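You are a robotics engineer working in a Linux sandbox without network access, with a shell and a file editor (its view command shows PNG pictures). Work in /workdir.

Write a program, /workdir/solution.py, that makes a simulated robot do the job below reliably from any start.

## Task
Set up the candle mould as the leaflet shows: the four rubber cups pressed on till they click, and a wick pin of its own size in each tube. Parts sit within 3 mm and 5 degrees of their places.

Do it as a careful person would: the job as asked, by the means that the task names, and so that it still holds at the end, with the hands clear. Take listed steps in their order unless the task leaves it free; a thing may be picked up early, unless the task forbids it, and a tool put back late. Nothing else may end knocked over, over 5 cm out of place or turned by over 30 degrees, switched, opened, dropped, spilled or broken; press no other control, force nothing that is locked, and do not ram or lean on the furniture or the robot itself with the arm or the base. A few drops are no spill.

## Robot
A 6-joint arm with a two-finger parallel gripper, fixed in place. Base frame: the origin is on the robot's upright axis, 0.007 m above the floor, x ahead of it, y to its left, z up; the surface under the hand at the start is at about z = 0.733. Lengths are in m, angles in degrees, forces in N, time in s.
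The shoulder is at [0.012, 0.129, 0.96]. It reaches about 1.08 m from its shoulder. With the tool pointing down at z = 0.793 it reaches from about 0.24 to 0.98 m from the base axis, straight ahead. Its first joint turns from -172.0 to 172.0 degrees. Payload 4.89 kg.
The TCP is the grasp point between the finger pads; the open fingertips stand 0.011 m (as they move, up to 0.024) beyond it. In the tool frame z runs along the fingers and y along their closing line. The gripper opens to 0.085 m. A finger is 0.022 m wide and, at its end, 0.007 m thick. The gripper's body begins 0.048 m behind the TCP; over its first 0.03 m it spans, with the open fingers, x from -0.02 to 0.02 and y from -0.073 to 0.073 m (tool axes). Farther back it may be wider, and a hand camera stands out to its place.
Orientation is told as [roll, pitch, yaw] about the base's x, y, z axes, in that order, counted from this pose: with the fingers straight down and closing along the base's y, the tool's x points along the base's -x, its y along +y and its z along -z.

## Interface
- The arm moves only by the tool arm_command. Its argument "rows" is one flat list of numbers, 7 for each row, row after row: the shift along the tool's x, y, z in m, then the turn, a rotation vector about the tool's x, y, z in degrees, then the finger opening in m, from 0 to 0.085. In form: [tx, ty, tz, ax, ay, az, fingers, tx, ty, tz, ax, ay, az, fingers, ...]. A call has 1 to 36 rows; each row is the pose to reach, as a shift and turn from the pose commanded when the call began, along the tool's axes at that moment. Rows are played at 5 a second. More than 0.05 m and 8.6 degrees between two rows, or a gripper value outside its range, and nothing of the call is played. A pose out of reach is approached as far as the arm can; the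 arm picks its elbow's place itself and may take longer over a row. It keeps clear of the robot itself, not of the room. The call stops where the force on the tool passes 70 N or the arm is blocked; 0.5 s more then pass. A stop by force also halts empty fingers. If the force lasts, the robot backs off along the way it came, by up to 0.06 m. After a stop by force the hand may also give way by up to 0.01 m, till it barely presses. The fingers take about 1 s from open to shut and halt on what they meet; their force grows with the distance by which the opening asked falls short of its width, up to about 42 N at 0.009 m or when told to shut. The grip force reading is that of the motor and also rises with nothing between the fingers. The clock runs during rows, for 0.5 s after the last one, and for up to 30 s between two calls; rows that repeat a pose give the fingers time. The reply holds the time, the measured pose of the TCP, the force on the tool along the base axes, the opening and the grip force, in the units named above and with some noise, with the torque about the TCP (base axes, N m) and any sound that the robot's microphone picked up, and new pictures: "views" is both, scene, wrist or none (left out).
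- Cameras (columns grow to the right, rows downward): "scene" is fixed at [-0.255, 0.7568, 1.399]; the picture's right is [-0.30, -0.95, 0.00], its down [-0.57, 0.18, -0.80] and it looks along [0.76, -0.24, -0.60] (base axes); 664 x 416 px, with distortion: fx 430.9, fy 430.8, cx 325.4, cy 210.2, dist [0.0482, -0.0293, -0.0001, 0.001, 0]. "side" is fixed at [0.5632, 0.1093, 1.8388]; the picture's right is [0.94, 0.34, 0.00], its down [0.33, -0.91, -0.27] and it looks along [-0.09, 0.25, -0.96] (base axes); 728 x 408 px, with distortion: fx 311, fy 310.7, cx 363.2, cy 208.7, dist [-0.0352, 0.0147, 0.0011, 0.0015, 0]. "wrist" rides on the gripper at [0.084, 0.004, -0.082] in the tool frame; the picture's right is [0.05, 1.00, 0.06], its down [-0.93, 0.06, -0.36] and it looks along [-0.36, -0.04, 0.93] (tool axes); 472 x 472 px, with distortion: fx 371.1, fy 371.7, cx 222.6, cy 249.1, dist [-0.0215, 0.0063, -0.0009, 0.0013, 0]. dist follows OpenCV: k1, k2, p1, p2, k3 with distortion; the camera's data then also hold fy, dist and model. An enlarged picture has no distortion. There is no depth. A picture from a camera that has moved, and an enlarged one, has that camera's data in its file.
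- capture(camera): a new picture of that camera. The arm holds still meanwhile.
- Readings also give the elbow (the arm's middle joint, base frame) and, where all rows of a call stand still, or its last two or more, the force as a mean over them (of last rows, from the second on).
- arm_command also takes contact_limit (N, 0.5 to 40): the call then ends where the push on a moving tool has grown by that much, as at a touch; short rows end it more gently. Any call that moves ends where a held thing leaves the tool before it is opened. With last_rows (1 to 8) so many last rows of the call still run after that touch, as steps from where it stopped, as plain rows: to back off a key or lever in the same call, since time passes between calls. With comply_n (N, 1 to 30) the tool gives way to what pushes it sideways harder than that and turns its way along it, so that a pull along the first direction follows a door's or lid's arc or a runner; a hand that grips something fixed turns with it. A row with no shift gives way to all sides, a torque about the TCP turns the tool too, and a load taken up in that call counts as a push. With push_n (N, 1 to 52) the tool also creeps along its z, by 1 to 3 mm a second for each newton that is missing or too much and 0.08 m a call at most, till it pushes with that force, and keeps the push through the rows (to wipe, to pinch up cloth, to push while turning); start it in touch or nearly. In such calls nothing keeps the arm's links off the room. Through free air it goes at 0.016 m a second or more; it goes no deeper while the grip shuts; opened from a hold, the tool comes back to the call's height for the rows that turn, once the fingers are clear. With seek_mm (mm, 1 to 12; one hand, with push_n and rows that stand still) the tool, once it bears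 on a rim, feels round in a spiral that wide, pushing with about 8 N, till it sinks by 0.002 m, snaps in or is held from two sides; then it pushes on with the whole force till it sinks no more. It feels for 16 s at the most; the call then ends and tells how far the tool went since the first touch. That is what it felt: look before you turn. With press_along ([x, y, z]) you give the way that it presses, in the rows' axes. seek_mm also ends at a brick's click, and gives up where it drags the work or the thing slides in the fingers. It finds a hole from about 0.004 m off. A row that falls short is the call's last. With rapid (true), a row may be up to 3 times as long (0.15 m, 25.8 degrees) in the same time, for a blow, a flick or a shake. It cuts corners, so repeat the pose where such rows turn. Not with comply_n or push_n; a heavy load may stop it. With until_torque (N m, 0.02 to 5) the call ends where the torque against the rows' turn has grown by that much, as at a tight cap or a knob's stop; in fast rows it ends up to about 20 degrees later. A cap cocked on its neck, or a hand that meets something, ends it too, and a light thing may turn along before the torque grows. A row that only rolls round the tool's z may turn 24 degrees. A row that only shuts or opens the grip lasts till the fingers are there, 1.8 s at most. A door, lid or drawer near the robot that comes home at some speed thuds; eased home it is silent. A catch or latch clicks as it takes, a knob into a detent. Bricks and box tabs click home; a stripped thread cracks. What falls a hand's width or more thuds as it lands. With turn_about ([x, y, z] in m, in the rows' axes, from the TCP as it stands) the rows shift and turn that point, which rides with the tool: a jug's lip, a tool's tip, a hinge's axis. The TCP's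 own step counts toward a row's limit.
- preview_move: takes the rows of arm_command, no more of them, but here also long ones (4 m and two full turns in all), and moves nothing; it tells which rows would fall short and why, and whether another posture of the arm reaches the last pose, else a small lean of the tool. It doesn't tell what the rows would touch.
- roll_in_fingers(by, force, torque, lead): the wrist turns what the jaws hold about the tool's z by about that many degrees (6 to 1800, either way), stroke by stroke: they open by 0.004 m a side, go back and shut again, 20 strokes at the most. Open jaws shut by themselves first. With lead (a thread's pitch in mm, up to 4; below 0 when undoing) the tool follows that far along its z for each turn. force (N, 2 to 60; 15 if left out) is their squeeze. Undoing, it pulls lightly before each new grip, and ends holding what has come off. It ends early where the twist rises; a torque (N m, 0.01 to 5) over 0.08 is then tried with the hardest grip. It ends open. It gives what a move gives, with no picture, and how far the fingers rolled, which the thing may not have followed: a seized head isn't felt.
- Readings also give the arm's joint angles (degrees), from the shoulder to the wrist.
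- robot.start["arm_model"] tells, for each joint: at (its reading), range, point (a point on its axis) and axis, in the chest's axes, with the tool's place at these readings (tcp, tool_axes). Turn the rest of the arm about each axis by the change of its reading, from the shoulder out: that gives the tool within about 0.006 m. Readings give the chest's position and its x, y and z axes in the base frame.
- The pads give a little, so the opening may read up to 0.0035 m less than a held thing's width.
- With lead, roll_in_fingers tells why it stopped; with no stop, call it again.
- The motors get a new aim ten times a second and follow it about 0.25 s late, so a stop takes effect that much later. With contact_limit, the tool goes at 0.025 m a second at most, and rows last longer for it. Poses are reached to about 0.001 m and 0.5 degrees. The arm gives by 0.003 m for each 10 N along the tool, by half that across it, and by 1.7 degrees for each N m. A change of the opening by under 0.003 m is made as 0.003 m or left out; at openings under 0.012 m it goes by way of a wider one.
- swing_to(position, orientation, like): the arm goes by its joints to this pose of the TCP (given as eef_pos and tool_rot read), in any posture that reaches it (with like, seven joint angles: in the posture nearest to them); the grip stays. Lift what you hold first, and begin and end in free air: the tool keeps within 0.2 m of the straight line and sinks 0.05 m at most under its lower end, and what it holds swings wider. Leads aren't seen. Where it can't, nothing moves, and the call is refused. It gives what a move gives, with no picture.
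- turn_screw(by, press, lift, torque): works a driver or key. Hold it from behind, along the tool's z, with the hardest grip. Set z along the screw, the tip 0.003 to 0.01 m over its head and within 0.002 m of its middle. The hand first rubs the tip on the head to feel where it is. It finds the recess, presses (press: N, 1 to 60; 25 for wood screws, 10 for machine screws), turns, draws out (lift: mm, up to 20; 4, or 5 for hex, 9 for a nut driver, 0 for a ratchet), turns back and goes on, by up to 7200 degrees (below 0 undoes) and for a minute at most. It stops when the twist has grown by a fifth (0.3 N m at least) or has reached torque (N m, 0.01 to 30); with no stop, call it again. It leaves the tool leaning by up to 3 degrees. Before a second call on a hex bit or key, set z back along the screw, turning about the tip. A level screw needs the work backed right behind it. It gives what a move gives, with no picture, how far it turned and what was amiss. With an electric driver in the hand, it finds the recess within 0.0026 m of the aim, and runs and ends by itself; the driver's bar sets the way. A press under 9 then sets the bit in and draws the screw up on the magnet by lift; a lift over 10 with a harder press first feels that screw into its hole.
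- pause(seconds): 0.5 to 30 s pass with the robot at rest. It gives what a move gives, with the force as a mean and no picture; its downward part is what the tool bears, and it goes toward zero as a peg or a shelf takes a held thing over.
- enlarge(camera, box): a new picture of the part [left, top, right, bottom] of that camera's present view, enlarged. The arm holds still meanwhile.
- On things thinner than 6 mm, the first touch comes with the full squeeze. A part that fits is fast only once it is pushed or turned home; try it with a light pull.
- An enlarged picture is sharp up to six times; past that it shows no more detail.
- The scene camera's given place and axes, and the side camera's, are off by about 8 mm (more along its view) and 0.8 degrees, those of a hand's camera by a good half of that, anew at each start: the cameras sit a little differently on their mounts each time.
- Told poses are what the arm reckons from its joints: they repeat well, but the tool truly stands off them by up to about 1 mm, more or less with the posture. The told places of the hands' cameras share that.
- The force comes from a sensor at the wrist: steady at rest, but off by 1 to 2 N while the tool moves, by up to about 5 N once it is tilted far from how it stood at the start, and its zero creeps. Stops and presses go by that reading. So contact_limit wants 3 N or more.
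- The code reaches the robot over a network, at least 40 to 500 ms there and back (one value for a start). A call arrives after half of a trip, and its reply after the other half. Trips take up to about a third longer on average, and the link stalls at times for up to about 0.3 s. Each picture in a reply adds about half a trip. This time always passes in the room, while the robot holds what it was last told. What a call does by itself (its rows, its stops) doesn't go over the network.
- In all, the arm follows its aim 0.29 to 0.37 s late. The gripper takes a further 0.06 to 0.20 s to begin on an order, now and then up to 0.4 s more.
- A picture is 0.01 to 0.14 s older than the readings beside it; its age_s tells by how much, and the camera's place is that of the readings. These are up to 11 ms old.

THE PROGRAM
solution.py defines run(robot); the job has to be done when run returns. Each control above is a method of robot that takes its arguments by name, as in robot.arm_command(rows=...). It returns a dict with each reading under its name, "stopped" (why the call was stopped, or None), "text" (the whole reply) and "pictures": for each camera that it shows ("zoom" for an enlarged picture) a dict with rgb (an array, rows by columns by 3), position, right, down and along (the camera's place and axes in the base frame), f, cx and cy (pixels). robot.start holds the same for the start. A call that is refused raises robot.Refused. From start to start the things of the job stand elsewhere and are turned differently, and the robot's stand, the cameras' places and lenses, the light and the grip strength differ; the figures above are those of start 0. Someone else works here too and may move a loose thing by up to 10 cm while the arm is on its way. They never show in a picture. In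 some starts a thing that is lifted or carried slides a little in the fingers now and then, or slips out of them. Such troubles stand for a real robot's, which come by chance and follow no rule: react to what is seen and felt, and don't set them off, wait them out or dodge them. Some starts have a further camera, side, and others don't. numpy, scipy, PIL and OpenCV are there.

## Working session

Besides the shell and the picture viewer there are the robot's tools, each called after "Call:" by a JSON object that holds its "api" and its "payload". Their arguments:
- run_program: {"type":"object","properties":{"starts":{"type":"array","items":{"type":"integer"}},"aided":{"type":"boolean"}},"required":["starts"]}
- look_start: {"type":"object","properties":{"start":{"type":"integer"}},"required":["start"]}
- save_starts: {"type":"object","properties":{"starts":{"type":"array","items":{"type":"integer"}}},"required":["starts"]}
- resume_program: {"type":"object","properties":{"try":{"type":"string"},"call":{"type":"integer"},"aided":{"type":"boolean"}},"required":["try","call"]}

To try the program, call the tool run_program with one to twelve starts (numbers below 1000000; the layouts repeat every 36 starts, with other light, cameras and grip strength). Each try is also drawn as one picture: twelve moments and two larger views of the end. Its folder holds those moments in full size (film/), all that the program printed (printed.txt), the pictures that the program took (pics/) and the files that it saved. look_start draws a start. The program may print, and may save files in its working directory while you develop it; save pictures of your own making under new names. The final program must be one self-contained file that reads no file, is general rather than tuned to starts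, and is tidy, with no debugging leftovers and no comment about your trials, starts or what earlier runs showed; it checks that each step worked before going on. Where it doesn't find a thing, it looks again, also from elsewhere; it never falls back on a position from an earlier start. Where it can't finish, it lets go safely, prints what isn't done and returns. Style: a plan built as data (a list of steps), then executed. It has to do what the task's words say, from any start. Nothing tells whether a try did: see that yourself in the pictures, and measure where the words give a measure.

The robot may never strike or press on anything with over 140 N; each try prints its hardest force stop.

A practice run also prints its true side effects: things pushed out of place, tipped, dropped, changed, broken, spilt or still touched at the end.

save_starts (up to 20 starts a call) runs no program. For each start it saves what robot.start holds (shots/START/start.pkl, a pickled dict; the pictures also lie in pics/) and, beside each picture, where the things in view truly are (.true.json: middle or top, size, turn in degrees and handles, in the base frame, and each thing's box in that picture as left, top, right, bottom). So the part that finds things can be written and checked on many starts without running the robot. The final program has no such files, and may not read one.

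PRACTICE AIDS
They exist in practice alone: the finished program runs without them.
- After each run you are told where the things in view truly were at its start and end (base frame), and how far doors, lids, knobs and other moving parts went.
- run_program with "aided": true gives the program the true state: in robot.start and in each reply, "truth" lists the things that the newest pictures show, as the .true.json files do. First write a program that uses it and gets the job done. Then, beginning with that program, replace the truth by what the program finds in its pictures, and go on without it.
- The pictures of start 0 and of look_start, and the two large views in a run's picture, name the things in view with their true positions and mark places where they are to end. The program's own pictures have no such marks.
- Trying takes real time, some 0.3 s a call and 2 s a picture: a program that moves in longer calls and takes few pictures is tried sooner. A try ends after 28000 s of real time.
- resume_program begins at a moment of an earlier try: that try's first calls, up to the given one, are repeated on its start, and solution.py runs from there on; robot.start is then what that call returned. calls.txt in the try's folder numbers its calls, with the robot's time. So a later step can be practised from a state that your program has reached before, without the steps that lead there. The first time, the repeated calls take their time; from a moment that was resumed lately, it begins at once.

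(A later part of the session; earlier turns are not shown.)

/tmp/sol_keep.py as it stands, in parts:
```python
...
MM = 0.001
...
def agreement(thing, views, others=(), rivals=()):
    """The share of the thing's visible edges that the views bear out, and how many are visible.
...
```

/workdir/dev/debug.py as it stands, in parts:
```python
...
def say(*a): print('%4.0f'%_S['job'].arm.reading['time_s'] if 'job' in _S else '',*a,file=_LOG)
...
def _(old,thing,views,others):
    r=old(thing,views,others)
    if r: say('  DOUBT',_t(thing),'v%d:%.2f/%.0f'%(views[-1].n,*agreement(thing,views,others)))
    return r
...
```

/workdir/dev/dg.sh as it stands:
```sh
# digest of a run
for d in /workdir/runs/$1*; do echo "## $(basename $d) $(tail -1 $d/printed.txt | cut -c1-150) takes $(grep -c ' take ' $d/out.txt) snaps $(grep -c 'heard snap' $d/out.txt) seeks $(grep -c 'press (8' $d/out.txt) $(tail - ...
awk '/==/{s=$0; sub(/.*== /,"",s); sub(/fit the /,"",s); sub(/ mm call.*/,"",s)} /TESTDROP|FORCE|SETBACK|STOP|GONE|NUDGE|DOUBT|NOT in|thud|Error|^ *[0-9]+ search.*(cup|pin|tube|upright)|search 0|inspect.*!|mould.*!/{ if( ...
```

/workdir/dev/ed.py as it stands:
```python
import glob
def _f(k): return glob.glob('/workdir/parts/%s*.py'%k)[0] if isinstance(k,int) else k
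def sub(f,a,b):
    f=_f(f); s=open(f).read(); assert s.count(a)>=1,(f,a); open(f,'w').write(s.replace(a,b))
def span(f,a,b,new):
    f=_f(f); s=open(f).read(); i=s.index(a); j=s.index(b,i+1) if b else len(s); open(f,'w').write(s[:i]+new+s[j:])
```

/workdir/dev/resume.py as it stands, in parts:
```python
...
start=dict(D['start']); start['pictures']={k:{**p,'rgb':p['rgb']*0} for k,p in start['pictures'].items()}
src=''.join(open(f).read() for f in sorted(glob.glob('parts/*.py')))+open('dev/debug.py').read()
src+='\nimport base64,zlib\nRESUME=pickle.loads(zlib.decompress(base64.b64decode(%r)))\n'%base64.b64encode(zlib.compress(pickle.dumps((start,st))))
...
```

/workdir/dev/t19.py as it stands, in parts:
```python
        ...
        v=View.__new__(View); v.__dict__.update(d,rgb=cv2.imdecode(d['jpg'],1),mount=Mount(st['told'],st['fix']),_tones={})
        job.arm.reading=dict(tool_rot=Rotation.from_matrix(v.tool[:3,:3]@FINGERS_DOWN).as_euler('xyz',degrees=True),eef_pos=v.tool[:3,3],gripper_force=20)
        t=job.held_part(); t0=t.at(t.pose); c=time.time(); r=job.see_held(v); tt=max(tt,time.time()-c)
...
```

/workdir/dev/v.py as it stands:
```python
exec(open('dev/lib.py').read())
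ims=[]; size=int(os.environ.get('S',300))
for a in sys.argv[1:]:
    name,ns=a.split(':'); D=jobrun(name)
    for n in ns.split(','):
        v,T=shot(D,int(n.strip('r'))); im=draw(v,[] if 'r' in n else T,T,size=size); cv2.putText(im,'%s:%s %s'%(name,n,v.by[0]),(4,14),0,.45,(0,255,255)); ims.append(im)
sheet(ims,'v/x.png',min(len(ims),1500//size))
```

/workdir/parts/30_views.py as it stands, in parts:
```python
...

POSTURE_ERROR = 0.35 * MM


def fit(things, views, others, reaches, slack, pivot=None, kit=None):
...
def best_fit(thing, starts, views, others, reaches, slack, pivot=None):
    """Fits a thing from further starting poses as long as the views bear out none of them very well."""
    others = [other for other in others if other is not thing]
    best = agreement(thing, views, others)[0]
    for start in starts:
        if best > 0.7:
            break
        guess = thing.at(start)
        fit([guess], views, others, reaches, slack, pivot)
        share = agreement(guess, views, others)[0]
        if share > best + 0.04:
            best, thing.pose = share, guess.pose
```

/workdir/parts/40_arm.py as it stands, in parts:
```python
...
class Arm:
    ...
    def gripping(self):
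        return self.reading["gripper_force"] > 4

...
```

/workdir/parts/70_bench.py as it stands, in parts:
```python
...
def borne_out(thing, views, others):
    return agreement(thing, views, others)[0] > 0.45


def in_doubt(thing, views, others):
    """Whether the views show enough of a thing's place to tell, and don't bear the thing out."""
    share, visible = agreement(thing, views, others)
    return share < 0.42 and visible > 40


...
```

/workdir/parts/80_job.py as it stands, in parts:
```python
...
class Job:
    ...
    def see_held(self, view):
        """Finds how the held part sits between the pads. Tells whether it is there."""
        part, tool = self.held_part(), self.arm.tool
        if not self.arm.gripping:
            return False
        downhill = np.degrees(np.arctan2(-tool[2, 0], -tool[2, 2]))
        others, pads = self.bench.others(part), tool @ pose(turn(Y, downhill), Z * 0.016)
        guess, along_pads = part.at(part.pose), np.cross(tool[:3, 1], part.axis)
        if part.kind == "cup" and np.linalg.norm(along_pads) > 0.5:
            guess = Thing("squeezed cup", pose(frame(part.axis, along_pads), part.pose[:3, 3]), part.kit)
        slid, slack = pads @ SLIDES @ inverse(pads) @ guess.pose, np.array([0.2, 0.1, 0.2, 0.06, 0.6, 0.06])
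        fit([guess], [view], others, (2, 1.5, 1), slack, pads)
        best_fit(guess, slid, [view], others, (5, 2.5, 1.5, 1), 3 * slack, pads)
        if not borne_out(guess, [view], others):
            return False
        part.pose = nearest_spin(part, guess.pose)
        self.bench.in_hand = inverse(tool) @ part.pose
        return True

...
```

Call:
{"api": "run_program", "payload": {"starts": [87,88,89,90]}}

```text
start 87: the program ran to its end; ended at 1060 s after 543 calls; force stops 0; side effects: none; picture: runs/030_start87/film.png
truly, at the start (base frame, m): candle mould base middle [0.564, 0.493, 0.756], turned -157.0 degrees; oak upright middle [0.251, 0.831, 0.801], turned 128.0 degrees; oak upright middle [0.335, 0.726, 0.801], turned 128.0 degrees; holed rail middle [0.352, 0.825, 0.761], turned -52.0 degrees; slim pewter tube middle [0.507, 0.321, 0.752], turned 153.0 degrees; slim wick pin middle [0.562, 0.253, 0.755], turned -82.0 degrees; stout pewter tube middle [0.698, 0.254, 0.802], turned 103.0 degrees; stout wick pin middle [0.622, 0.187, 0.752], turned -14.0 degrees; stout pewter tube middle [0.794, 0.189, 0.794], turned -149.0 degrees; stout wick pin middle [0.876, 0.265, 0.752], turned 28.0 degrees; slim pewter tube middle [0.599, 0.154, 0.752], turned -8.0 degrees; slim wick pin middle [0.618, 0.453, 0.755], turned -76.0 degrees; rubber cup middle [0.169, 0.709, 0.748], turned -55.0 degrees; rubber cup middle [0.399, 0.653, 0.748], turned -141.0 degrees; rubber cup middle [0.228, 0.754, 0.756], turned 8.0 degrees; rubber cup middle [0.381, 0.698, 0.756], turned 8.0 degrees
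truly, at the end (base frame, m): candle mould base middle [0.564, 0.493, 0.756], turned -157.0 degrees; oak upright middle [0.671, 0.539, 0.805], turned 113.0 degrees; oak upright middle [0.456, 0.446, 0.805], turned 113.0 degrees; holed rail middle [0.564, 0.492, 0.844], turned -157.0 degrees; slim pewter tube middle [0.635, 0.523, 0.815], turned 130.0 degrees; slim wick pin middle [0.635, 0.522, 0.86], turned -138.0 degrees; stout pewter tube middle [0.539, 0.481, 0.815], turned -123.0 degrees; stout wick pin middle [0.589, 0.504, 0.86], turned 59.0 degrees; stout pewter tube middle [0.589, 0.504, 0.815], turned -5.0 degrees; stout wick pin middle [0.539, 0.481, 0.86], turned -99.0 degrees; slim pewter tube middle [0.492, 0.462, 0.815], turned -132.0 degrees; slim wick pin middle [0.492, 0.462, 0.86], turned 96.0 degrees; rubber cup middle [0.589, 0.504, 0.76], turned -92.0 degrees; rubber cup middle [0.492, 0.462, 0.76], turned 136.0 degrees; rubber cup middle [0.538, 0.482, 0.76], turned -82.0 degrees; rubber cup middle [0.635, 0.524, 0.76], turned 18.0 degrees
The candle mould is set up.

start 88: the program ran to its end; ended at 1361 s after 674 calls; force stops 0; side effects: none; picture: runs/030_start88/film.png
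truly, at the start (base frame, m): candle mould base middle [0.571, 0.393, 0.764], turned -132.0 degrees; oak upright middle [0.321, 0.747, 0.807], turned 132.0 degrees; oak upright middle [0.407, 0.65, 0.807], turned 132.0 degrees; holed rail middle [0.419, 0.746, 0.769], turned -48.0 degrees; slim pewter tube middle [0.657, 0.17, 0.761], turned 140.0 degrees; slim wick pin middle [0.773, 0.265, 0.771], turned -128.0 degrees; stout pewter tube middle [1.001, 0.173, 0.801], turned 16.0 degrees; stout wick pin middle [0.729, 0.091, 0.768], turned -106.0 degrees; stout pewter tube middle [0.771, 0.025, 0.801], turned -9.0 degrees; stout wick pin middle [0.937, 0.099, 0.76], turned -32.0 degrees; slim pewter tube middle [0.628, 0.253, 0.761], turned -140.0 degrees; slim wick pin middle [0.726, 0.313, 0.771], turned -124.0 degrees; rubber cup middle [0.185, 0.68, 0.757], turned 28.0 degrees; rubber cup middle [0.402, 0.597, 0.764], turned -119.0 degrees; rubber cup middle [0.376, 0.548, 0.764], turned 113.0 degrees; rubber cup middle [0.502, 0.611, 0.757], turned -48.0 degrees
truly, at the end (base frame, m): candle mould base middle [0.571, 0.393, 0.764], turned -132.0 degrees; oak upright middle [0.496, 0.309, 0.811], turned 138.0 degrees; oak upright middle [0.646, 0.477, 0.811], turned -42.0 degrees; holed rail middle [0.57, 0.393, 0.849], turned 48.0 degrees; slim pewter tube middle [0.62, 0.448, 0.821], turned 8.0 degrees; slim wick pin middle [0.62, 0.448, 0.864], turned 136.0 degrees; stout pewter tube middle [0.552, 0.373, 0.821], turned 64.0 degrees; stout wick pin middle [0.552, 0.373, 0.864], turned 3.0 degrees; stout pewter tube middle [0.588, 0.413, 0.821], turned -155.0 degrees; stout wick pin middle [0.588, 0.412, 0.864], turned 133.0 degrees; slim pewter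 tube middle [0.52, 0.337, 0.821], turned 111.0 degrees; slim wick pin middle [0.519, 0.337, 0.864], turned 111.0 degrees; rubber cup middle [0.521, 0.337, 0.768], turned 133.0 degrees; rubber cup middle [0.621, 0.449, 0.768], turned 71.0 degrees; rubber cup middle [0.589, 0.413, 0.768], turned -18.0 degrees; rubber cup middle [0.553, 0.373, 0.768], turned -137.0 degrees
The candle mould is set up.

start 89: the program ran to its end; ended at 963 s after 518 calls; force stops 0; side effects: none; picture: runs/030_start89/film.png
truly, at the start (base frame, m): candle mould base middle [0.601, 0.48, 0.756], turned 54.0 degrees; oak upright middle [0.32, 0.819, 0.8], turned 131.0 degrees; oak upright middle [0.405, 0.719, 0.8], turned 132.0 degrees; holed rail middle [0.418, 0.817, 0.761], turned -49.0 degrees; slim pewter tube middle [0.625, 0.262, 0.752], turned 127.0 degrees; slim wick pin middle [0.743, 0.539, 0.755], turned 176.0 degrees; stout pewter tube middle [0.855, 0.162, 0.793], turned -176.0 degrees; stout wick pin middle [0.683, 0.153, 0.752], turned -31.0 degrees; stout pewter tube middle [0.974, 0.269, 0.793], turned 110.0 degrees; stout wick pin middle [0.738, 0.106, 0.752], turned -30.0 degrees; slim pewter tube middle [0.789, 0.349, 0.801], turned -31.0 degrees; slim wick pin middle [0.762, 0.273, 0.778], turned 166.0 degrees; rubber cup middle [0.226, 0.716, 0.748], turned -62.0 degrees; rubber cup middle [0.327, 0.745, 0.756], turned -117.0 degrees; rubber cup middle [0.455, 0.693, 0.756], turned 135.0 degrees; rubber cup middle [0.373, 0.771, 0.756], turned 103.0 degrees
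truly, at the end (base frame, m): candle mould base middle [0.601, 0.48, 0.756], turned 54.0 degrees; oak upright middle [0.668, 0.573, 0.803], turned -36.0 degrees; oak upright middle [0.534, 0.387, 0.803], turned 144.0 degrees; holed rail middle [0.601, 0.48, 0.842], turned -126.0 degrees; slim pewter tube middle [0.646, 0.541, 0.814], turned -179.0 degrees; slim wick pin middle [0.646, 0.54, 0.857], turned -37.0 degrees; stout pewter tube middle [0.585, 0.458, 0.814], turned 42.0 degrees; stout wick pin middle [0.585, 0.458, 0.857], turned -172.0 degrees; stout pewter tube middle [0.617, 0.502, 0.814], turned 150.0 degrees; stout wick pin middle [0.617, 0.502, 0.857], turned 99.0 degrees; slim pewter tube middle [0.556, 0.418, 0.814], turned -176.0 degrees; slim wick pin middle [0.556, 0.418, 0.857], turned -173.0 degrees; rubber cup middle [0.556, 0.418, 0.759], turned -61.0 degrees; rubber cup middle [0.585, 0.458, 0.759], turned 175.0 degrees; rubber cup middle [0.645, 0.541, 0.759], turned -9.0 degrees; rubber cup middle [0.617, 0.502, 0.759], turned 79.0 degrees
The candle mould is set up.

start 90: the program ran to its end; ended at 1281 s after 634 calls; force stops 0; side effects: none; picture: runs/030_start90/film.png
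truly, at the start (base frame, m): candle mould base middle [0.46, 0.552, 0.761], turned -109.0 degrees; oak upright middle [0.124, 0.856, 0.805], turned 139.0 degrees; oak upright middle [0.246, 0.783, 0.805], turned 142.0 degrees; holed rail middle [0.24, 0.881, 0.767], turned -38.0 degrees; slim pewter tube middle [0.55, 0.389, 0.759], turned 152.0 degrees; slim wick pin middle [0.657, 0.568, 0.761], turned 82.0 degrees; stout pewter tube middle [0.68, 0.258, 0.799], turned 164.0 degrees; stout wick pin middle [0.869, 0.367, 0.757], turned -102.0 degrees; stout pewter tube middle [0.782, 0.215, 0.799], turned -51.0 degrees; stout wick pin middle [0.728, 0.39, 0.765], turned 69.0 degrees; slim pewter tube middle [0.614, 0.487, 0.764], turned -119.0 degrees; slim wick pin middle [0.643, 0.349, 0.761], turned 68.0 degrees; rubber cup middle [0.004, 0.828, 0.754], turned -29.0 degrees; rubber cup middle [0.112, 0.787, 0.761], turned -50.0 degrees; rubber cup middle [0.245, 0.648, 0.754], turned -120.0 degrees; rubber cup middle [0.291, 0.688, 0.754], turned 135.0 degrees
truly, at the end (base frame, m): candle mould base middle [0.46, 0.552, 0.761], turned -109.0 degrees; oak upright middle [0.497, 0.66, 0.809], turned -19.0 degrees; oak upright middle [0.422, 0.444, 0.809], turned -19.0 degrees; holed rail middle [0.459, 0.552, 0.847], turned 71.0 degrees; slim pewter tube middle [0.483, 0.624, 0.819], turned 29.0 degrees; slim wick pin middle [0.484, 0.624, 0.863], turned 52.0 degrees; stout pewter tube middle [0.468, 0.578, 0.819], turned -62.0 degrees; stout wick pin middle [0.468, 0.578, 0.863], turned -68.0 degrees; stout pewter tube middle [0.451, 0.527, 0.819], turned -138.0 degrees; stout wick pin middle [0.451, 0.527, 0.863], turned 107.0 degrees; slim pewter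 tube middle [0.434, 0.48, 0.819], turned -152.0 degrees; slim wick pin middle [0.434, 0.48, 0.863], turned -34.0 degrees; rubber cup middle [0.435, 0.481, 0.765], turned 65.0 degrees; rubber cup middle [0.485, 0.624, 0.765], turned 146.0 degrees; rubber cup middle [0.469, 0.578, 0.765], turned -4.0 degrees; rubber cup middle [0.451, 0.526, 0.765], turned -146.0 degrees
The candle mould is set up.
```

```bash
cd /workdir && bash dev/dg.sh 030 16; rm -f runs/*/pics/*
```

```text
## 030_start87 The candle mould is set up. takes 18 snaps 4 seeks 2 1059 END fmax 5.4 cpu 143 mem 613
  -- find the base and the parts call 0
  65 search 14/14 32s v0-13 cup[0.381 0.699 0.754]/1:0.28
 102 inspect cup[0.383 0.699 0.753]/0 [2 -1 -1.1] v9:0.72/342 v14:0.39/81! 
 102 search 1/1 16s v0-13 cup[0.382 0.697 0.756]/179:0.86
## 030_start88 The candle mould is set up. takes 23 snaps 4 seeks 3 1360 END fmax 2.8 cpu 162 mem 609
  -- cup at -81
 115   DOUBT cup[0.375 0.547 0.763]/0 v16:0.14/85
 115 SETBACK the cup is no longer where it was  call 76
  -- cup at -29
 199 inspect cup[0.376 0.547 0.764]/0 [0.2 -1.3 0.3] v26:0.19/81! 
 210   STOP short [8.8 5.7 4.2][1.3 3.4 -5.6] [47.6, -17.0, 0.0, 132.1, 145.0, 81.8, 63.5] 
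 216 search 1/1 2s v28-30 cup[0.375 0.578 0.765]/1:1.75
  -- cup at +81
 396   STOP row 1: the held thing left the tool
 397 SETBACK the cup didn't get to its place  call 210
 414 inspect cup[0.469 0.484 0.753]/12 [-0.9 -1.3 -4.4] v54:0.13/109! 
 429 search 1/1 3s v56-58 cup[0.474 0.479 0.76]/89:0.89
  -- slim pin at -81
1171 inspect slim pin[0.487 0.497 0.761]/88 [1.8 -3 4.1] v153:0.31/186! 
1188 search 1/1 4s v155-157 slim pin[0.488 0.493 0.763]/111:0.87
## 030_start89 The candle mould is set up. takes 17 snaps 4 seeks 1  962 END fmax 5.9 cpu 110 mem 597
## 030_start90 The candle mould is set up. takes 21 snaps 4 seeks 2 1280 END fmax 4.0 cpu 163 mem 588
  -- stout pin at +29
 980 inspect stout pin[0.335 0.634 0.77]/65 [-0.2 -0.1 -2.1] v121:0.24/178! 
 995 search 1/1 4s v123-125 stout pin[0.338 0.626 0.762]/90:1.46
  -- slim pin at +81
1176 inspect slim pin[0.335 0.634 0.766]/88 [-0.3 -1.4 3.1] v150:0.18/178! 
1194 search 1/1 4s v152-154 slim pin[0.327 0.645 0.76]/111:1.29
```

```bash
cd /workdir; awk '($1>=378 && $1<=415)' runs/030_start88/out.txt | cut -c1-140; echo; awk '($1>=1130 && $1<=1172)' runs/030_start88/out.txt | cut -c1-140; echo; awk '($1>=935 && $1<=1012) || ($1>=1130 && $1<=1177)' runs/030_start90/out.txt | cut -c1-140
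```

```text
 386   lower short 0.6 
 391   held [0.3 0.2] -0.1 w-5.1/15N v52:0.86/69 
 396   STOP row 1: the held thing left the tool
 397   held [0 0] 0.0 w-7.7/5N v53:0.36/60! 
 397 SETBACK the cup didn't get to its place  call 210
 404   lower short 0.3 
 414 inspect cup[0.469 0.484 0.753]/12 [-0.9 -1.3 -4.4] v54:0.13/109! 

1140   lower short 0.4 
1145   held [-5.2 -3] -7.1 w0.2/33N v151:0.73/21 
1157   held [-0.6 18] 14.2 w0.2/32N v152:0.52/28 
1162   lower short -0.2 
1171 inspect slim pin[0.487 0.497 0.761]/88 [1.8 -3 4.1] v153:0.31/186! 

 950   lower short 0.1 
 954   held [0 -5.8] -22.4 w-0.0/34N v119:0.74/31 
 969   held [-5.4 -1.9] -7.4 w-0.0/34N v120:0.72/29 
 972   lower short 15.9 touch
 980 inspect stout pin[0.335 0.634 0.77]/65 [-0.2 -0.1 -2.1] v121:0.24/178! 
 995 search 1/1 4s v123-125 stout pin[0.338 0.626 0.762]/90:1.46
1008 inspect stout pin[0.338 0.625 0.763]/90 [0.3 -1.2 0.6] v126:0.87/186 v127:0.84/185 
1008 take cost 3.7 hold 0 tilt 50>40 open +32 call 488
1134 inspect slim pin[0.643 0.349 0.76]/110 [0.1 -0.3 -0.8] v145:0.81/159 v146:0.85/154 
1134 take cost 10.1 hold 2 tilt 30>5 open +22 call 551
1144   lower short 0.3 
1148   held [0 0] -0.0 w-0.0/34N v148:0.59/15 
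1162   held [-0.3 -5.8] 22.4 w-0.0/34N v149:0.59/28 
1167   lower short 9.3 touch
1176 inspect slim pin[0.335 0.634 0.766]/88 [-0.3 -1.4 3.1] v150:0.18/178! 
```

```bash
cd /workdir && grep " take " runs/030_start90/out.txt | sed -n 15,16p; S=375 python dev/v.py "030_start88:52,53,151,152" "030_start90:119,120,148,149"
```

```text
 928 take cost 22.1 hold 2 tilt 2>1 open +9 call 451
1008 take cost 3.7 hold 0 tilt 50>40 open +32 call 488
```

View /workdir/v/x.png

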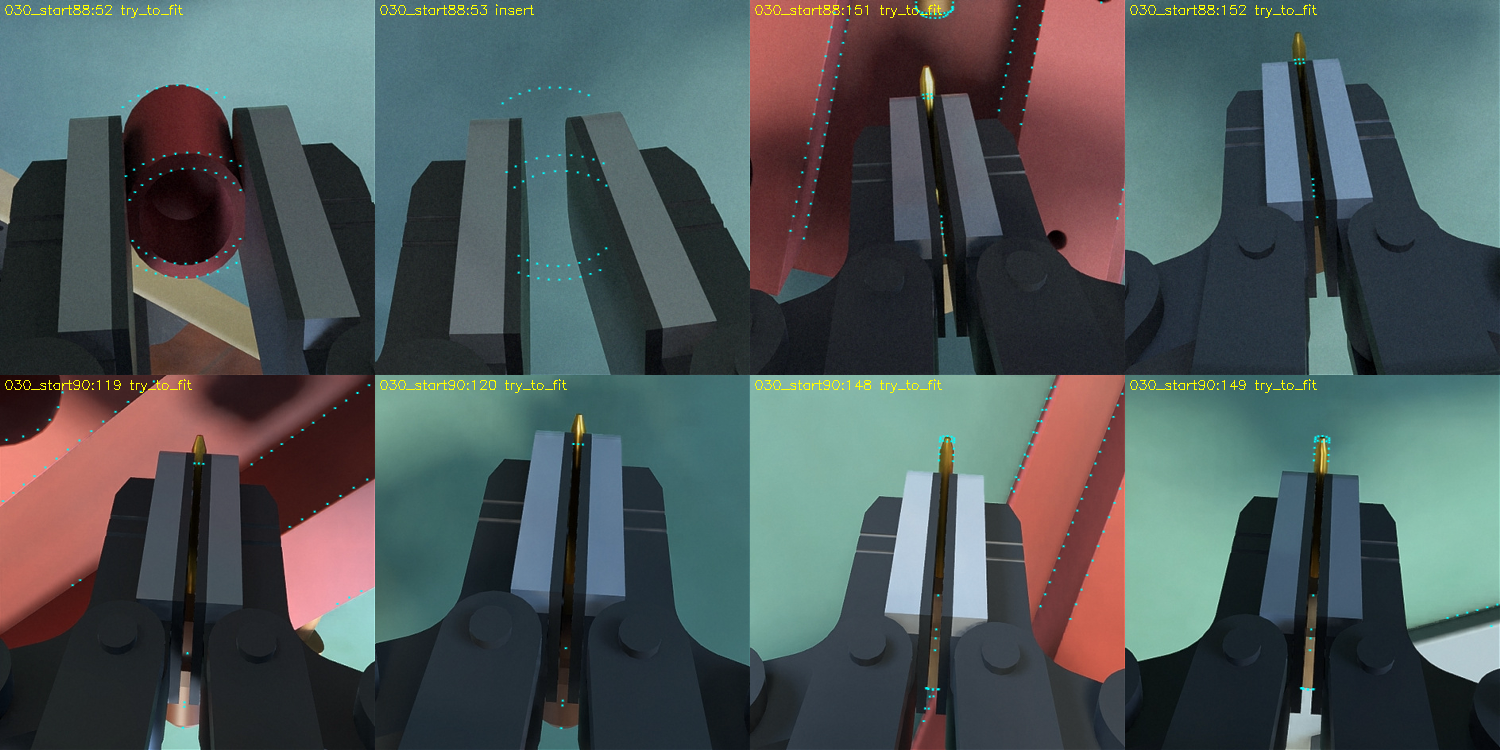

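```bash
cd /workdir && python - <<'EOF'
exec(open('dev/ed.py').read())
sub(40,'return self.reading["gripper_force"] > 4','return self.reading["gripper_force"] > 4 and self.opening > self.asked + MM')
sub(30,'''        share = agreement(guess, views, others)[0]
        if share > best + 0.04:
''','''        share, visible = agreement(guess, views, others)
        if share > best + 0.04 and visible > ENOUGH_EDGES:
''')
sub(30,'''POSTURE_ERROR = 0.35 * MM
''','''POSTURE_ERROR = 0.35 * MM
ENOUGH_EDGES = 40
''')
sub(70,'share < 0.42 and visible > 40','share < 0.42 and visible > ENOUGH_EDGES')
sub(80,'        if not borne_out(guess, [view], others):\n','        if in_doubt(guess, [view], others):\n')
sub('dev/debug.py','''    if r: say('  DOUBT',''','''    _S.setdefault('bo',[]).append('v%d:%.2f/%.0f'%(views[-1].n,*agreement(thing,views,others)))
    if r: say('  DOUBT',''')
EOF
grep -h " held " runs/02[3-9]*/out.txt runs/03*/out.txt | grep -o "w.*" | awk -F'[/ ]' '{if($4!="") print $1,$2,$4}' | sort -k3 -n | awk '$3<56' | tr '\n' ';'; echo;  grep -h " held " runs/02[3-9]*/out.txt runs/03*/out.txt | grep -o "w-[3-9][^ ]*" | sort | uniq -c | tr -s ' \n' ' '; (timeout 550 python dev/t19.py 030_start88 > /tmp/a.txt &  timeout 550 python dev/t19.py 030_start90 027_start82 > /tmp/b.txt; wait); cat /tmp/a.txt /tmp/b.txt
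```

```text
w0.0 28N 13;w0.0 28N 13;w-0.0 34N 15;w0.2 33N 21;w-0.0 34N 28;w0.2 32N 28;w-0.0 34N 29;w0.1 37N 30;w-0.0 34N 31;w0.1 36N 34;w0.0 21N 45;w-0.4 24N 49;w-0.4 24N 50;w-5.5 12N 50;w-5.5 13N 50;w-0.0 23N 51;w-0.0 23N 51;w-0.1 19N 51;w-0.1 19N 51;w-0.1 19N 51;w-0.2 21N 51;w-0.4 17N 51;w-0.4 18N 51;w-0.4 19N 51;w-0.1 18N 52;w-0.2 17N 52;w-0.2 21N 52;w-0.2 22N 52;w-0.2 24N 52;w-0.4 20N 52;w0.1 19N 52;w-0.0 23N 53;w-0.1 18N 53;w-0.1 19N 53;w-0.2 17N 53;w-0.2 23N 53;w-0.3 21N 53;w-0.3 23N 53;w-0.4 19N 53;w0.0 22N 53;w-0.0 23N 54;w-0.1 18N 54;w-0.1 20N 54;w-0.3 21N 54;w-0.3 22N 54;w-0.3 23N 54;w-0.3 24N 54;w-0.3 24N 54;w-0.4 19N 54;w0.0 19N 54;w-0.2 24N 55;w-0.2 24N 55;w-0.3 21N 55;w-0.3 22N 55;w-0.4 22N 55;w-0.4 22N 55;w0.0 21N 55;w0.1 19N 55;
 1 w-4.5/0N 3 w-4.5/10N 6 w-4.5/11N 1 w-4.5/12N 4 w-4.6/10N 2 w-4.6/11N 3 w-4.6/13N 1 w-4.7/0N 4 w-4.7/10N 2 w-4.7/9N 2 w-4.8/10N 4 w-4.8/11N 9 w-4.8/12N 1 w-4.9/0N 2 w-4.9/15N 1 w-5.0/10N 9 w-5.0/11N 6 w-5.0/12N 3 w-5.0/13N 6 w-5.0/14N 6 w-5.0/15N 2 w-5.0/16N 4 w-5.0/9N 1 w-5.1/10N 10 w-5.1/12N 4 w-5.1/13N 3 w-5.1/14N 1 w-5.1/15N 5 w-5.1/8N 6 w-5.1/9N 4 w-5.2/10N 8 w-5.2/12N 7 w-5.2/13N 1 w-5.2/14N 2 w-5.2/9N 2 w-5.3/0N 2 w-5.3/10N 3 w-5.3/11N 4 w-5.3/12N 1 w-5.3/8N 2 w-5.3/9N 2 w-5.4/11N 3 w-5.4/14N 2 w-5.4/15N 10 w-5.4/16N 1 w-5.4/17N 1 w-5.5/0N 2 w-5.5/10N 1 w-5.5/12N 1 w-5.5/13N 2 w-5.5/14N 5 w-5.5/15N 1 w-5.5/16N 2 w-5.6/11N 2 w-5.6/12N 2 w-5.7/10N 2 w-5.7/12N 4 w-5.7/13N 2 w-5.7/14N 1 w-5.7/15N 1 w-5.7/16N 2 w-5.8/11N 2 w-5.8/12N 2 w-5.8/13N 1 w-6.1/13N 1 w-6.1/14N 1 w-7.7/5N 1 w-7.8/0N 1 w-9.0/0N Traceback (most recent call last):
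  File "/workdir/dev/t19.py", line 11, in <module>
    t=job.held_part(); t0=t.at(t.pose); c=time.time(); r=job.see_held(v); tt=max(tt,time.time()-c)
                                                         ~~~~~~~~~~~~^^^
  File "/workdir/parts/80_job.py", line 147, in see_held
    if not self.arm.gripping:
           ^^^^^^^^^^^^^^^^^
  File "/workdir/parts/40_arm.py", line 120, in gripping
    return self.reading["gripper_force"] > 4 and self.opening > self.asked + MM
                                                 ^^^^^^^^^^^^
  File "/workdir/parts/40_arm.py", line 108, in opening
    return self.reading["grip_width"]
           ~~~~~~~~~~~~^^^^^^^^^^^^^^
KeyError: 'grip_width'
Traceback (most recent call last):
  File "/workdir/dev/t19.py", line 11, in <module>
    t=job.held_part(); t0=t.at(t.pose); c=time.time(); r=job.see_held(v); tt=max(tt,time.time()-c)
                                                         ~~~~~~~~~~~~^^^
  File "/workdir/parts/80_job.py", line 147, in see_held
    if not self.arm.gripping:
           ^^^^^^^^^^^^^^^^^
  File "/workdir/parts/40_arm.py", line 120, in gripping
    return self.reading["gripper_force"] > 4 and self.opening > self.asked + MM
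                                                 ^^^^^^^^^^^^
  File "/workdir/parts/40_arm.py", line 108, in opening
    return self.reading["grip_width"]
           ~~~~~~~~~~~~^^^^^^^^^^^^^^
KeyError: 'grip_width'
```

```bash
cd /workdir && sed -i "s/gripper_force=20)/gripper_force=20,grip_width=d['opening']); job.arm.asked=st['asked']/" dev/t19.py; (timeout 550 python dev/t19.py 030_start88 028_start83 > /tmp/a.txt &  timeout 550 python dev/t19.py 030_start90 027_start82 021_start62 > /tmp/b.txt; wait); cat /tmp/a.txt /tmp/b.txt; cat parts/*.py dev/debug.py > solution.py
```

```text
030_start88 53 cup False [0. 0.] 0.0 0.22>0.22 
030_start88 133 stout pin True [1.5 4.1] 1.6 0.43>0.73 
030_start88 quiet 42 max 1.0s
028_start83 68 rail False [-0.  0.] 0.0 0.13>0.13 
028_start83 76 rail False [0. 0.] 0.0 0.11>0.11 
028_start83 119 slim tube True [0.5 0.5] -2.1 0.51>0.68 
028_start83 138 stout pin True [1.1 1.9] -25.5 0.27>0.64 
028_start83 145 slim pin False [-0. -0.] 0.0 0.11>0.11 
028_start83 quiet 37 max 1.3s
030_start90 93 slim tube True [0.3 0.4] -2.7 0.41>0.72 
030_start90 119 stout pin True [ 0.7 18.1] -7.0 0.35>0.48 
030_start90 quiet 40 max 1.1s
027_start82 88 slim tube True [-0.4 -0.8] -2.1 0.52>0.76 
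027_start82 101 slim tube False [-0.  0.] 0.0 0.08>0.08 
027_start82 140 slim pin True [-1.6  5.7] 1.5 0.48>0.76 
027_start82 141 slim pin True [-1.2 -1.2] 2.5 0.59>0.74 
027_start82 quiet 37 max 1.0s
021_start62 75 upright True [-1.6  5.5] -0.4 0.19>0.74 true 6/1 -> 0/0
021_start62 109 stout tube False [-0.  0.] 0.0 0.20>0.20 true 45/-0 -> 45/-0
021_start62 127 slim tube False [ 0. -0.] 0.0 0.12>0.12 true 45/-0 -> 45/-0
021_start62 144 slim tube True [-0.5 -0.4] 2.6 0.49>0.73 true 2/3 -> 0/0
021_start62 166 stout pin True [-1.2  0.3] 9.2 0.48>0.81 true 3/10 -> 1/1
021_start62 167 stout pin True [-3.4  3.2] 12.1 0.43>0.74 true 4/13 -> 3/1
021_start62 173 stout pin True [-3.9  2.8] 16.4 0.44>0.75 true 7/17 -> 4/0
021_start62 179 stout pin True [-3.7  3. ] 15.7 0.41>0.73 true 6/17 -> 3/1
021_start62 227 slim pin True [0.4 0.7] -3.3 0.61>0.80 true 3/4 -> 1/1
021_start62 quiet 46 max 0.9s
```

Call:
{"api": "run_program", "payload": {"starts": [91,92,93,94]}}

```text
start 91: the program ran to its end; ended at 1228 s after 607 calls; force stops 0; side effects: none; picture: runs/031_start91/film.png
truly, at the start (base frame, m): candle mould base middle [0.666, 0.441, 0.763], turned 51.0 degrees; oak upright middle [0.331, 0.73, 0.809], turned 134.0 degrees; oak upright middle [0.415, 0.609, 0.809], turned 135.0 degrees; holed rail middle [0.433, 0.733, 0.769], turned -46.0 degrees; slim pewter tube middle [0.637, 0.276, 0.759], turned 17.0 degrees; slim wick pin middle [0.742, 0.208, 0.787], turned 170.0 degrees; stout pewter tube middle [0.993, 0.211, 0.802], turned 125.0 degrees; stout wick pin middle [0.853, 0.176, 0.77], turned 179.0 degrees; stout pewter tube middle [0.937, 0.091, 0.802], turned 120.0 degrees; stout wick pin middle [0.764, 0.109, 0.759],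 turned -147.0 degrees; slim pewter tube middle [0.71, 0.149, 0.759], turned -123.0 degrees; slim wick pin middle [0.731, 0.389, 0.762], turned 46.0 degrees; rubber cup middle [0.272, 0.599, 0.755], turned 93.0 degrees; rubber cup middle [0.471, 0.56, 0.755], turned -14.0 degrees; rubber cup middle [0.382, 0.673, 0.763], turned 150.0 degrees; rubber cup middle [0.402, 0.53, 0.763], turned 82.0 degrees
truly, at the end (base frame, m): candle mould base middle [0.666, 0.441, 0.763], turned 51.0 degrees; oak upright middle [0.741, 0.535, 0.813], turned 141.0 degrees; oak upright middle [0.591, 0.348, 0.813], turned -39.0 degrees; holed rail middle [0.666, 0.442, 0.853], turned -129.0 degrees; slim pewter tube middle [0.617, 0.38, 0.824], turned 97.0 degrees; slim wick pin middle [0.617, 0.38, 0.869], turned 177.0 degrees; stout pewter tube middle [0.684, 0.464, 0.824], turned 27.0 degrees; stout wick pin middle [0.685, 0.464, 0.869], turned -110.0 degrees; stout pewter tube middle [0.648, 0.42, 0.824], turned 27.0 degrees; stout wick pin middle [0.648, 0.42, 0.869], turned -141.0 degrees; slim pewter tube middle [0.716, 0.504, 0.824], turned 178.0 degrees; slim wick pin middle [0.717, 0.504, 0.869], turned -12.0 degrees; rubber cup middle [0.648, 0.419, 0.767], turned -93.0 degrees; rubber cup middle [0.683, 0.464, 0.767], turned -178.0 degrees; rubber cup middle [0.715, 0.503, 0.767], turned -65.0 degrees; rubber cup middle [0.616, 0.379, 0.767], turned -149.0 degrees
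The candle mould is set up.

start 92: the program ran to its end; ended at 1041 s after 570 calls; force stops 0; side effects: none; picture: runs/031_start92/film.png
truly, at the start (base frame, m): candle mould base middle [0.658, 0.311, 0.745], turned 22.0 degrees; oak upright middle [0.418, 0.677, 0.789], turned -53.0 degrees; oak upright middle [0.499, 0.574, 0.789], turned 128.0 degrees; holed rail middle [0.516, 0.671, 0.751], turned -52.0 degrees; slim pewter tube middle [0.874, 0.32, 0.742], turned 80.0 degrees; slim wick pin middle [0.749, 0.037, 0.745], turned 166.0 degrees; stout pewter tube middle [0.971, 0.036, 0.783], turned -42.0 degrees; stout wick pin middle [0.831, -0.066, 0.741], turned 36.0 degrees; stout pewter tube middle [1.016, 0.103, 0.783], turned 63.0 degrees; stout wick pin middle [0.825, 0.004, 0.742], turned -94.0 degrees; slim pewter tube middle [0.727, 0.099, 0.743], turned 97.0 degrees; slim wick pin middle [0.721, 0.279, 0.745], turned -47.0 degrees; rubber cup middle [0.296, 0.61, 0.738], turned 136.0 degrees; rubber cup middle [0.515, 0.521, 0.745], turned -49.0 degrees; rubber cup middle [0.451, 0.487, 0.745], turned -53.0 degrees; rubber cup middle [0.474, 0.626, 0.745], turned -18.0 degrees
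truly, at the end (base frame, m): candle mould base middle [0.658, 0.311, 0.745], turned 22.0 degrees; oak upright middle [0.763, 0.354, 0.793], turned 112.0 degrees; oak upright middle [0.552, 0.267, 0.793], turned -68.0 degrees; holed rail middle [0.657, 0.31, 0.831], turned -158.0 degrees; slim pewter tube middle [0.727, 0.339, 0.803], turned -61.0 degrees; slim wick pin middle [0.726, 0.339, 0.846], turned -136.0 degrees; stout pewter tube middle [0.632, 0.3, 0.803], turned 62.0 degrees; stout wick pin middle [0.632, 0.3, 0.846], turned -28.0 degrees; stout pewter tube middle [0.682, 0.32, 0.803], turned -165.0 degrees; stout wick pin middle [0.683, 0.321, 0.846], turned -72.0 degrees; slim pewter tube middle [0.588, 0.28, 0.803], turned 154.0 degrees; slim wick pin middle [0.587, 0.281, 0.846], turned 177.0 degrees; rubber cup middle [0.683, 0.321, 0.749], turned 44.0 degrees; rubber cup middle [0.633, 0.3, 0.749], turned 158.0 degrees; rubber cup middle [0.588, 0.282, 0.749], turned -37.0 degrees; rubber cup middle [0.727, 0.339, 0.749], turned -90.0 degrees
The candle mould is set up.

start 93: the program ran to its end; ended at 1276 s after 567 calls; force stops 0; side effects: none; picture: runs/031_start93/film.png
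truly, at the start (base frame, m): candle mould base middle [0.539, 0.529, 0.76], turned -132.0 degrees; oak upright middle [0.227, 0.832, 0.804], turned 136.0 degrees; oak upright middle [0.322, 0.741, 0.804], turned 136.0 degrees; holed rail middle [0.325, 0.839, 0.766], turned -44.0 degrees; slim pewter tube middle [0.618, 0.436, 0.763], turned -85.0 degrees; slim wick pin middle [0.73, 0.337, 0.767], turned -61.0 degrees; stout pewter tube middle [0.836, 0.178, 0.797], turned 149.0 degrees; stout wick pin middle [0.731, 0.14, 0.756], turned 17.0 degrees; stout pewter tube middle [0.929, 0.352, 0.797], turned -104.0 degrees; stout wick pin middle [0.672, 0.181, 0.756], turned -60.0 degrees; slim pewter tube middle [0.592, 0.282, 0.757], turned 116.0 degrees; slim wick pin middle [0.582, 0.401, 0.769], turned -150.0 degrees; rubber cup middle [0.14, 0.803, 0.76], turned -172.0 degrees; rubber cup middle [0.338, 0.694, 0.76], turned -59.0 degrees; rubber cup middle [0.374, 0.662, 0.753], turned 143.0 degrees; rubber cup middle [0.234, 0.703, 0.76], turned -58.0 degrees
truly, at the end (base frame, m): candle mould base middle [0.539, 0.529, 0.76], turned -132.0 degrees; oak upright middle [0.462, 0.445, 0.808], turned 138.0 degrees; oak upright middle [0.616, 0.613, 0.808], turned 138.0 degrees; holed rail middle [0.539, 0.529, 0.846], turned 47.0 degrees; slim pewter tube middle [0.489, 0.473, 0.818], turned 93.0 degrees; slim wick pin middle [0.489, 0.473, 0.861], turned 95.0 degrees; stout pewter tube middle [0.558, 0.549, 0.818], turned 95.0 degrees; stout wick pin middle [0.521, 0.51, 0.861], turned -39.0 degrees; stout pewter tube middle [0.521, 0.51, 0.818], turned 123.0 degrees; stout wick pin middle [0.558, 0.549, 0.861], turned -98.0 degrees; slim pewter tube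 middle [0.591, 0.585, 0.818], turned -137.0 degrees; slim wick pin middle [0.592, 0.585, 0.861], turned -89.0 degrees; rubber cup middle [0.59, 0.585, 0.764], turned 6.0 degrees; rubber cup middle [0.488, 0.473, 0.764], turned 113.0 degrees; rubber cup middle [0.521, 0.509, 0.764], turned -144.0 degrees; rubber cup middle [0.557, 0.549, 0.764], turned -36.0 degrees
The candle mould is set up.

start 94: the program ran to its end; ended at 899 s after 491 calls; force stops 0; side effects: none; picture: runs/031_start94/film.png
truly, at the start (base frame, m): candle mould base middle [0.523, 0.492, 0.75], turned 74.0 degrees; oak upright middle [0.209, 0.814, 0.796], turned 138.0 degrees; oak upright middle [0.309, 0.722, 0.796], turned -42.0 degrees; holed rail middle [0.309, 0.824, 0.756], turned -42.0 degrees; slim pewter tube middle [0.669, 0.406, 0.755], turned 47.0 degrees; slim wick pin middle [0.652, 0.269, 0.75], turned -71.0 degrees; stout pewter tube middle [0.869, 0.191, 0.789], turned 17.0 degrees; stout wick pin middle [0.735, 0.235, 0.746], turned -20.0 degrees; stout pewter tube middle [0.872, 0.285, 0.789], turned -104.0 degrees; stout wick pin middle [0.934, 0.349, 0.746], turned 29.0 degrees; slim pewter tube middle [0.762, 0.363, 0.755], turned 54.0 degrees; slim wick pin middle [0.582, 0.334, 0.75], turned -177.0 degrees; rubber cup middle [0.097, 0.857, 0.743], turned -115.0 degrees; rubber cup middle [0.233, 0.761, 0.75], turned -14.0 degrees; rubber cup middle [0.217, 0.692, 0.75], turned 91.0 degrees; rubber cup middle [0.36, 0.7, 0.75], turned 171.0 degrees
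truly, at the end (base frame, m): candle mould base middle [0.523, 0.492, 0.75], turned 74.0 degrees; oak upright middle [0.556, 0.606, 0.8], turned 164.0 degrees; oak upright middle [0.49, 0.379, 0.8], turned 164.0 degrees; holed rail middle [0.523, 0.493, 0.839], turned -106.0 degrees; slim pewter tube middle [0.651, 0.428, 0.755], turned 47.0 degrees; slim wick pin middle [0.652, 0.269, 0.75], turned -71.0 degrees; stout pewter tube middle [0.516, 0.466, 0.81], turned 51.0 degrees; stout wick pin middle [0.735, 0.235, 0.746], turned -20.0 degrees; stout pewter tube middle [0.531, 0.52, 0.81], turned -82.0 degrees; stout wick pin middle [0.934, 0.349, 0.746], turned 29.0 degrees; slim pewter tube middle [0.502, 0.417, 0.81], turned -143.0 degrees; slim wick pin middle [0.582, 0.334, 0.75], turned -177.0 degrees; rubber cup middle [0.515, 0.465, 0.754], turned 49.0 degrees; rubber cup middle [0.545, 0.567, 0.754], turned -51.0 degrees; rubber cup middle [0.502, 0.417, 0.754], turned 117.0 degrees; rubber cup middle [0.531, 0.519, 0.754], turned 62.0 degrees
Stopped, as the fingers met something beside the slim tube. Not done: fit the slim tube at +81 mm; fit the stout pin at -29 mm; fit the stout pin at +29 mm; fit the slim pin at -81 mm; fit the slim pin at +81 mm; check the finished mould.
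```

```bash
cd /workdir && bash dev/dg.sh 031 16; rm -f runs/*/pics/*
```

```text
## 031_start91 The candle mould is set up. takes 19 snaps 4 seeks 2 1226 END fmax 2.8 cpu 167 mem 618
  -- cup at +29
 344 inspect cup[0.681 0.468 0.766]/166 [-3.1 4.4 -0.6] v42:0.31/90! 
 362   GONE rail[0.433 0.733 0.768]/1 0.17/333
 362 search 0/1 11s v44-46
 362 search 1/1 3s v44-46 cup[0.679 0.47 0.77]/24:1.35
 385   NOT in place cup 29 [2.7 7.6 3.8][-23.2 6.8 -0.1]  
  -- cup at +81
 463 inspect cup[0.383 0.676 0.76]/11 [0.8 2.4 -3.1] v56:0.39/84! 
 478   GONE upright[0.414 0.609 0.809]/5 0.20/525
 478 search 2/2 13s v58-60 upright[0.418 0.613 0.809]/0:1.15 cup[0.384 0.676 0.764]/1:0.98
## 031_start92 The candle mould is set up. takes 20 snaps 4 seeks 1 1041 END fmax 3.7 cpu 136 mem 620
## 031_start93 The candle mould is set up. takes 19 snaps 4 seeks 6 1274 END fmax 3.1 cpu 170 mem 632
## 031_start94 Stopped, as the fingers met something beside the slim tube. Not done: fit the slim tube at +81 mm; fit the stout pin at -29 mm; fit the stout pin at + takes 18 snaps 4 seeks 0  899 END fmax 3.9 cpu 137 mem 593
  -- cup at -29
 226   STOP row 5: the held thing left the tool
  -- upright at -122
 388   heard thud
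 388   STOP row 4: the held thing left the tool
 389 SETBACK the upright didn't get to its place  call 218
 407 search 1/1 11s v55-57 upright[0.426 0.63 0.757]/90:0.80
  -- slim tube at -81
 710   STOP row 6: the held thing left the tool
 716 SETBACK the slim tube didn't come with the hand  call 398
 723 inspect slim tube[0.393 0.593 0.745]/81 [-3.7 16.5 -1.6] v102:0.20/177! 
 739 search 1/1 9s v104-106 slim tube[0.398 0.595 0.746]/87:0.84
  -- slim tube at +81
 814 SETBACK the fingers met something beside the slim tube v116:0.79/193 call 450
 827 SETBACK the fingers met something beside the slim tube v119:0.72/176 call 457
 845 SETBACK the fingers met something beside the slim tube v122:0.80/196 call 465
```

```bash
cd /workdir; awk '($1>=795)' runs/031_start94/out.txt | cut -c1-140; S=375 python dev/v.py "031_start94:114,115,116,122" "031_start91:44,45,56,58"
```

```text
 797   mould [-0.1 0 -0.1] v113:0.74/1090 
 797 inspect slim tube[0.502 0.418 0.81]/0 [0.4 0.5 0] v112:0.78/129 v113:0.89/153 
 797   in_place slim tube -81 [0.2 -0.5 0.7][0 0 0]  
 797 == fit the slim tube at +81 mm call 442
 804 inspect slim tube[0.672 0.409 0.754]/86 [2.6 2.3 -0.2] v114:0.78/173 v115:0.65/167 
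 804 take cost 7.1 hold 3 tilt 4>4 open +14 call 446
 814   lower short 26.8 touch
 814 SETBACK the fingers met something beside the slim tube v116:0.79/193 call 450
 820 inspect slim tube[0.672 0.408 0.754]/86 [-0.1 -0.8 0.1] v117:0.72/173 v118:0.73/167 
 820 take cost 7.2 hold 3 tilt 4>4 open +14 call 454
 827   lower short 27.0 touch
 827 SETBACK the fingers met something beside the slim tube v119:0.72/176 call 457
 833 inspect slim tube[0.671 0.409 0.754]/86 [-0.1 0.7 0.2] v120:0.76/173 v121:0.76/193 
 833 take cost 7.7 hold 4 tilt 4>4 open +22 call 461
 845   lower short 33.1 touch
 845 SETBACK the fingers met something beside the slim tube v122:0.80/196 call 465
 851 inspect slim tube[0.672 0.408 0.754]/86 [0 -0.3 -0.1] v123:0.72/173 v124:0.70/151 
 851 NUDGE slim tube[0.672 0.408 0.754]/86 call 469
 862   lower short 0.5 
 873 inspect slim tube[0.654 0.425 0.752]/87 [-17.9 17 -2.1] v125:0.55/183 v126:0.62/172 
 873 take cost 6.9 hold 1 tilt 3>4 open +22 call 479
 878   lower short 35.1 touch
 878 SETBACK the fingers met something beside the slim tube v127:0.66/178 call 482
 884 inspect slim tube[0.652 0.427 0.755]/86 [-0.7 1.4 1.7] v128:0.73/173 v129:0.69/193 
 884 take cost 6.9 hold 1 tilt 4>4 open +22 call 486
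 897   lower short 30.8 touch
 897 SETBACK the fingers met something beside the slim tube v130:0.73/191 call 490
 899 END fmax 3.9 cpu 137 mem 593
```

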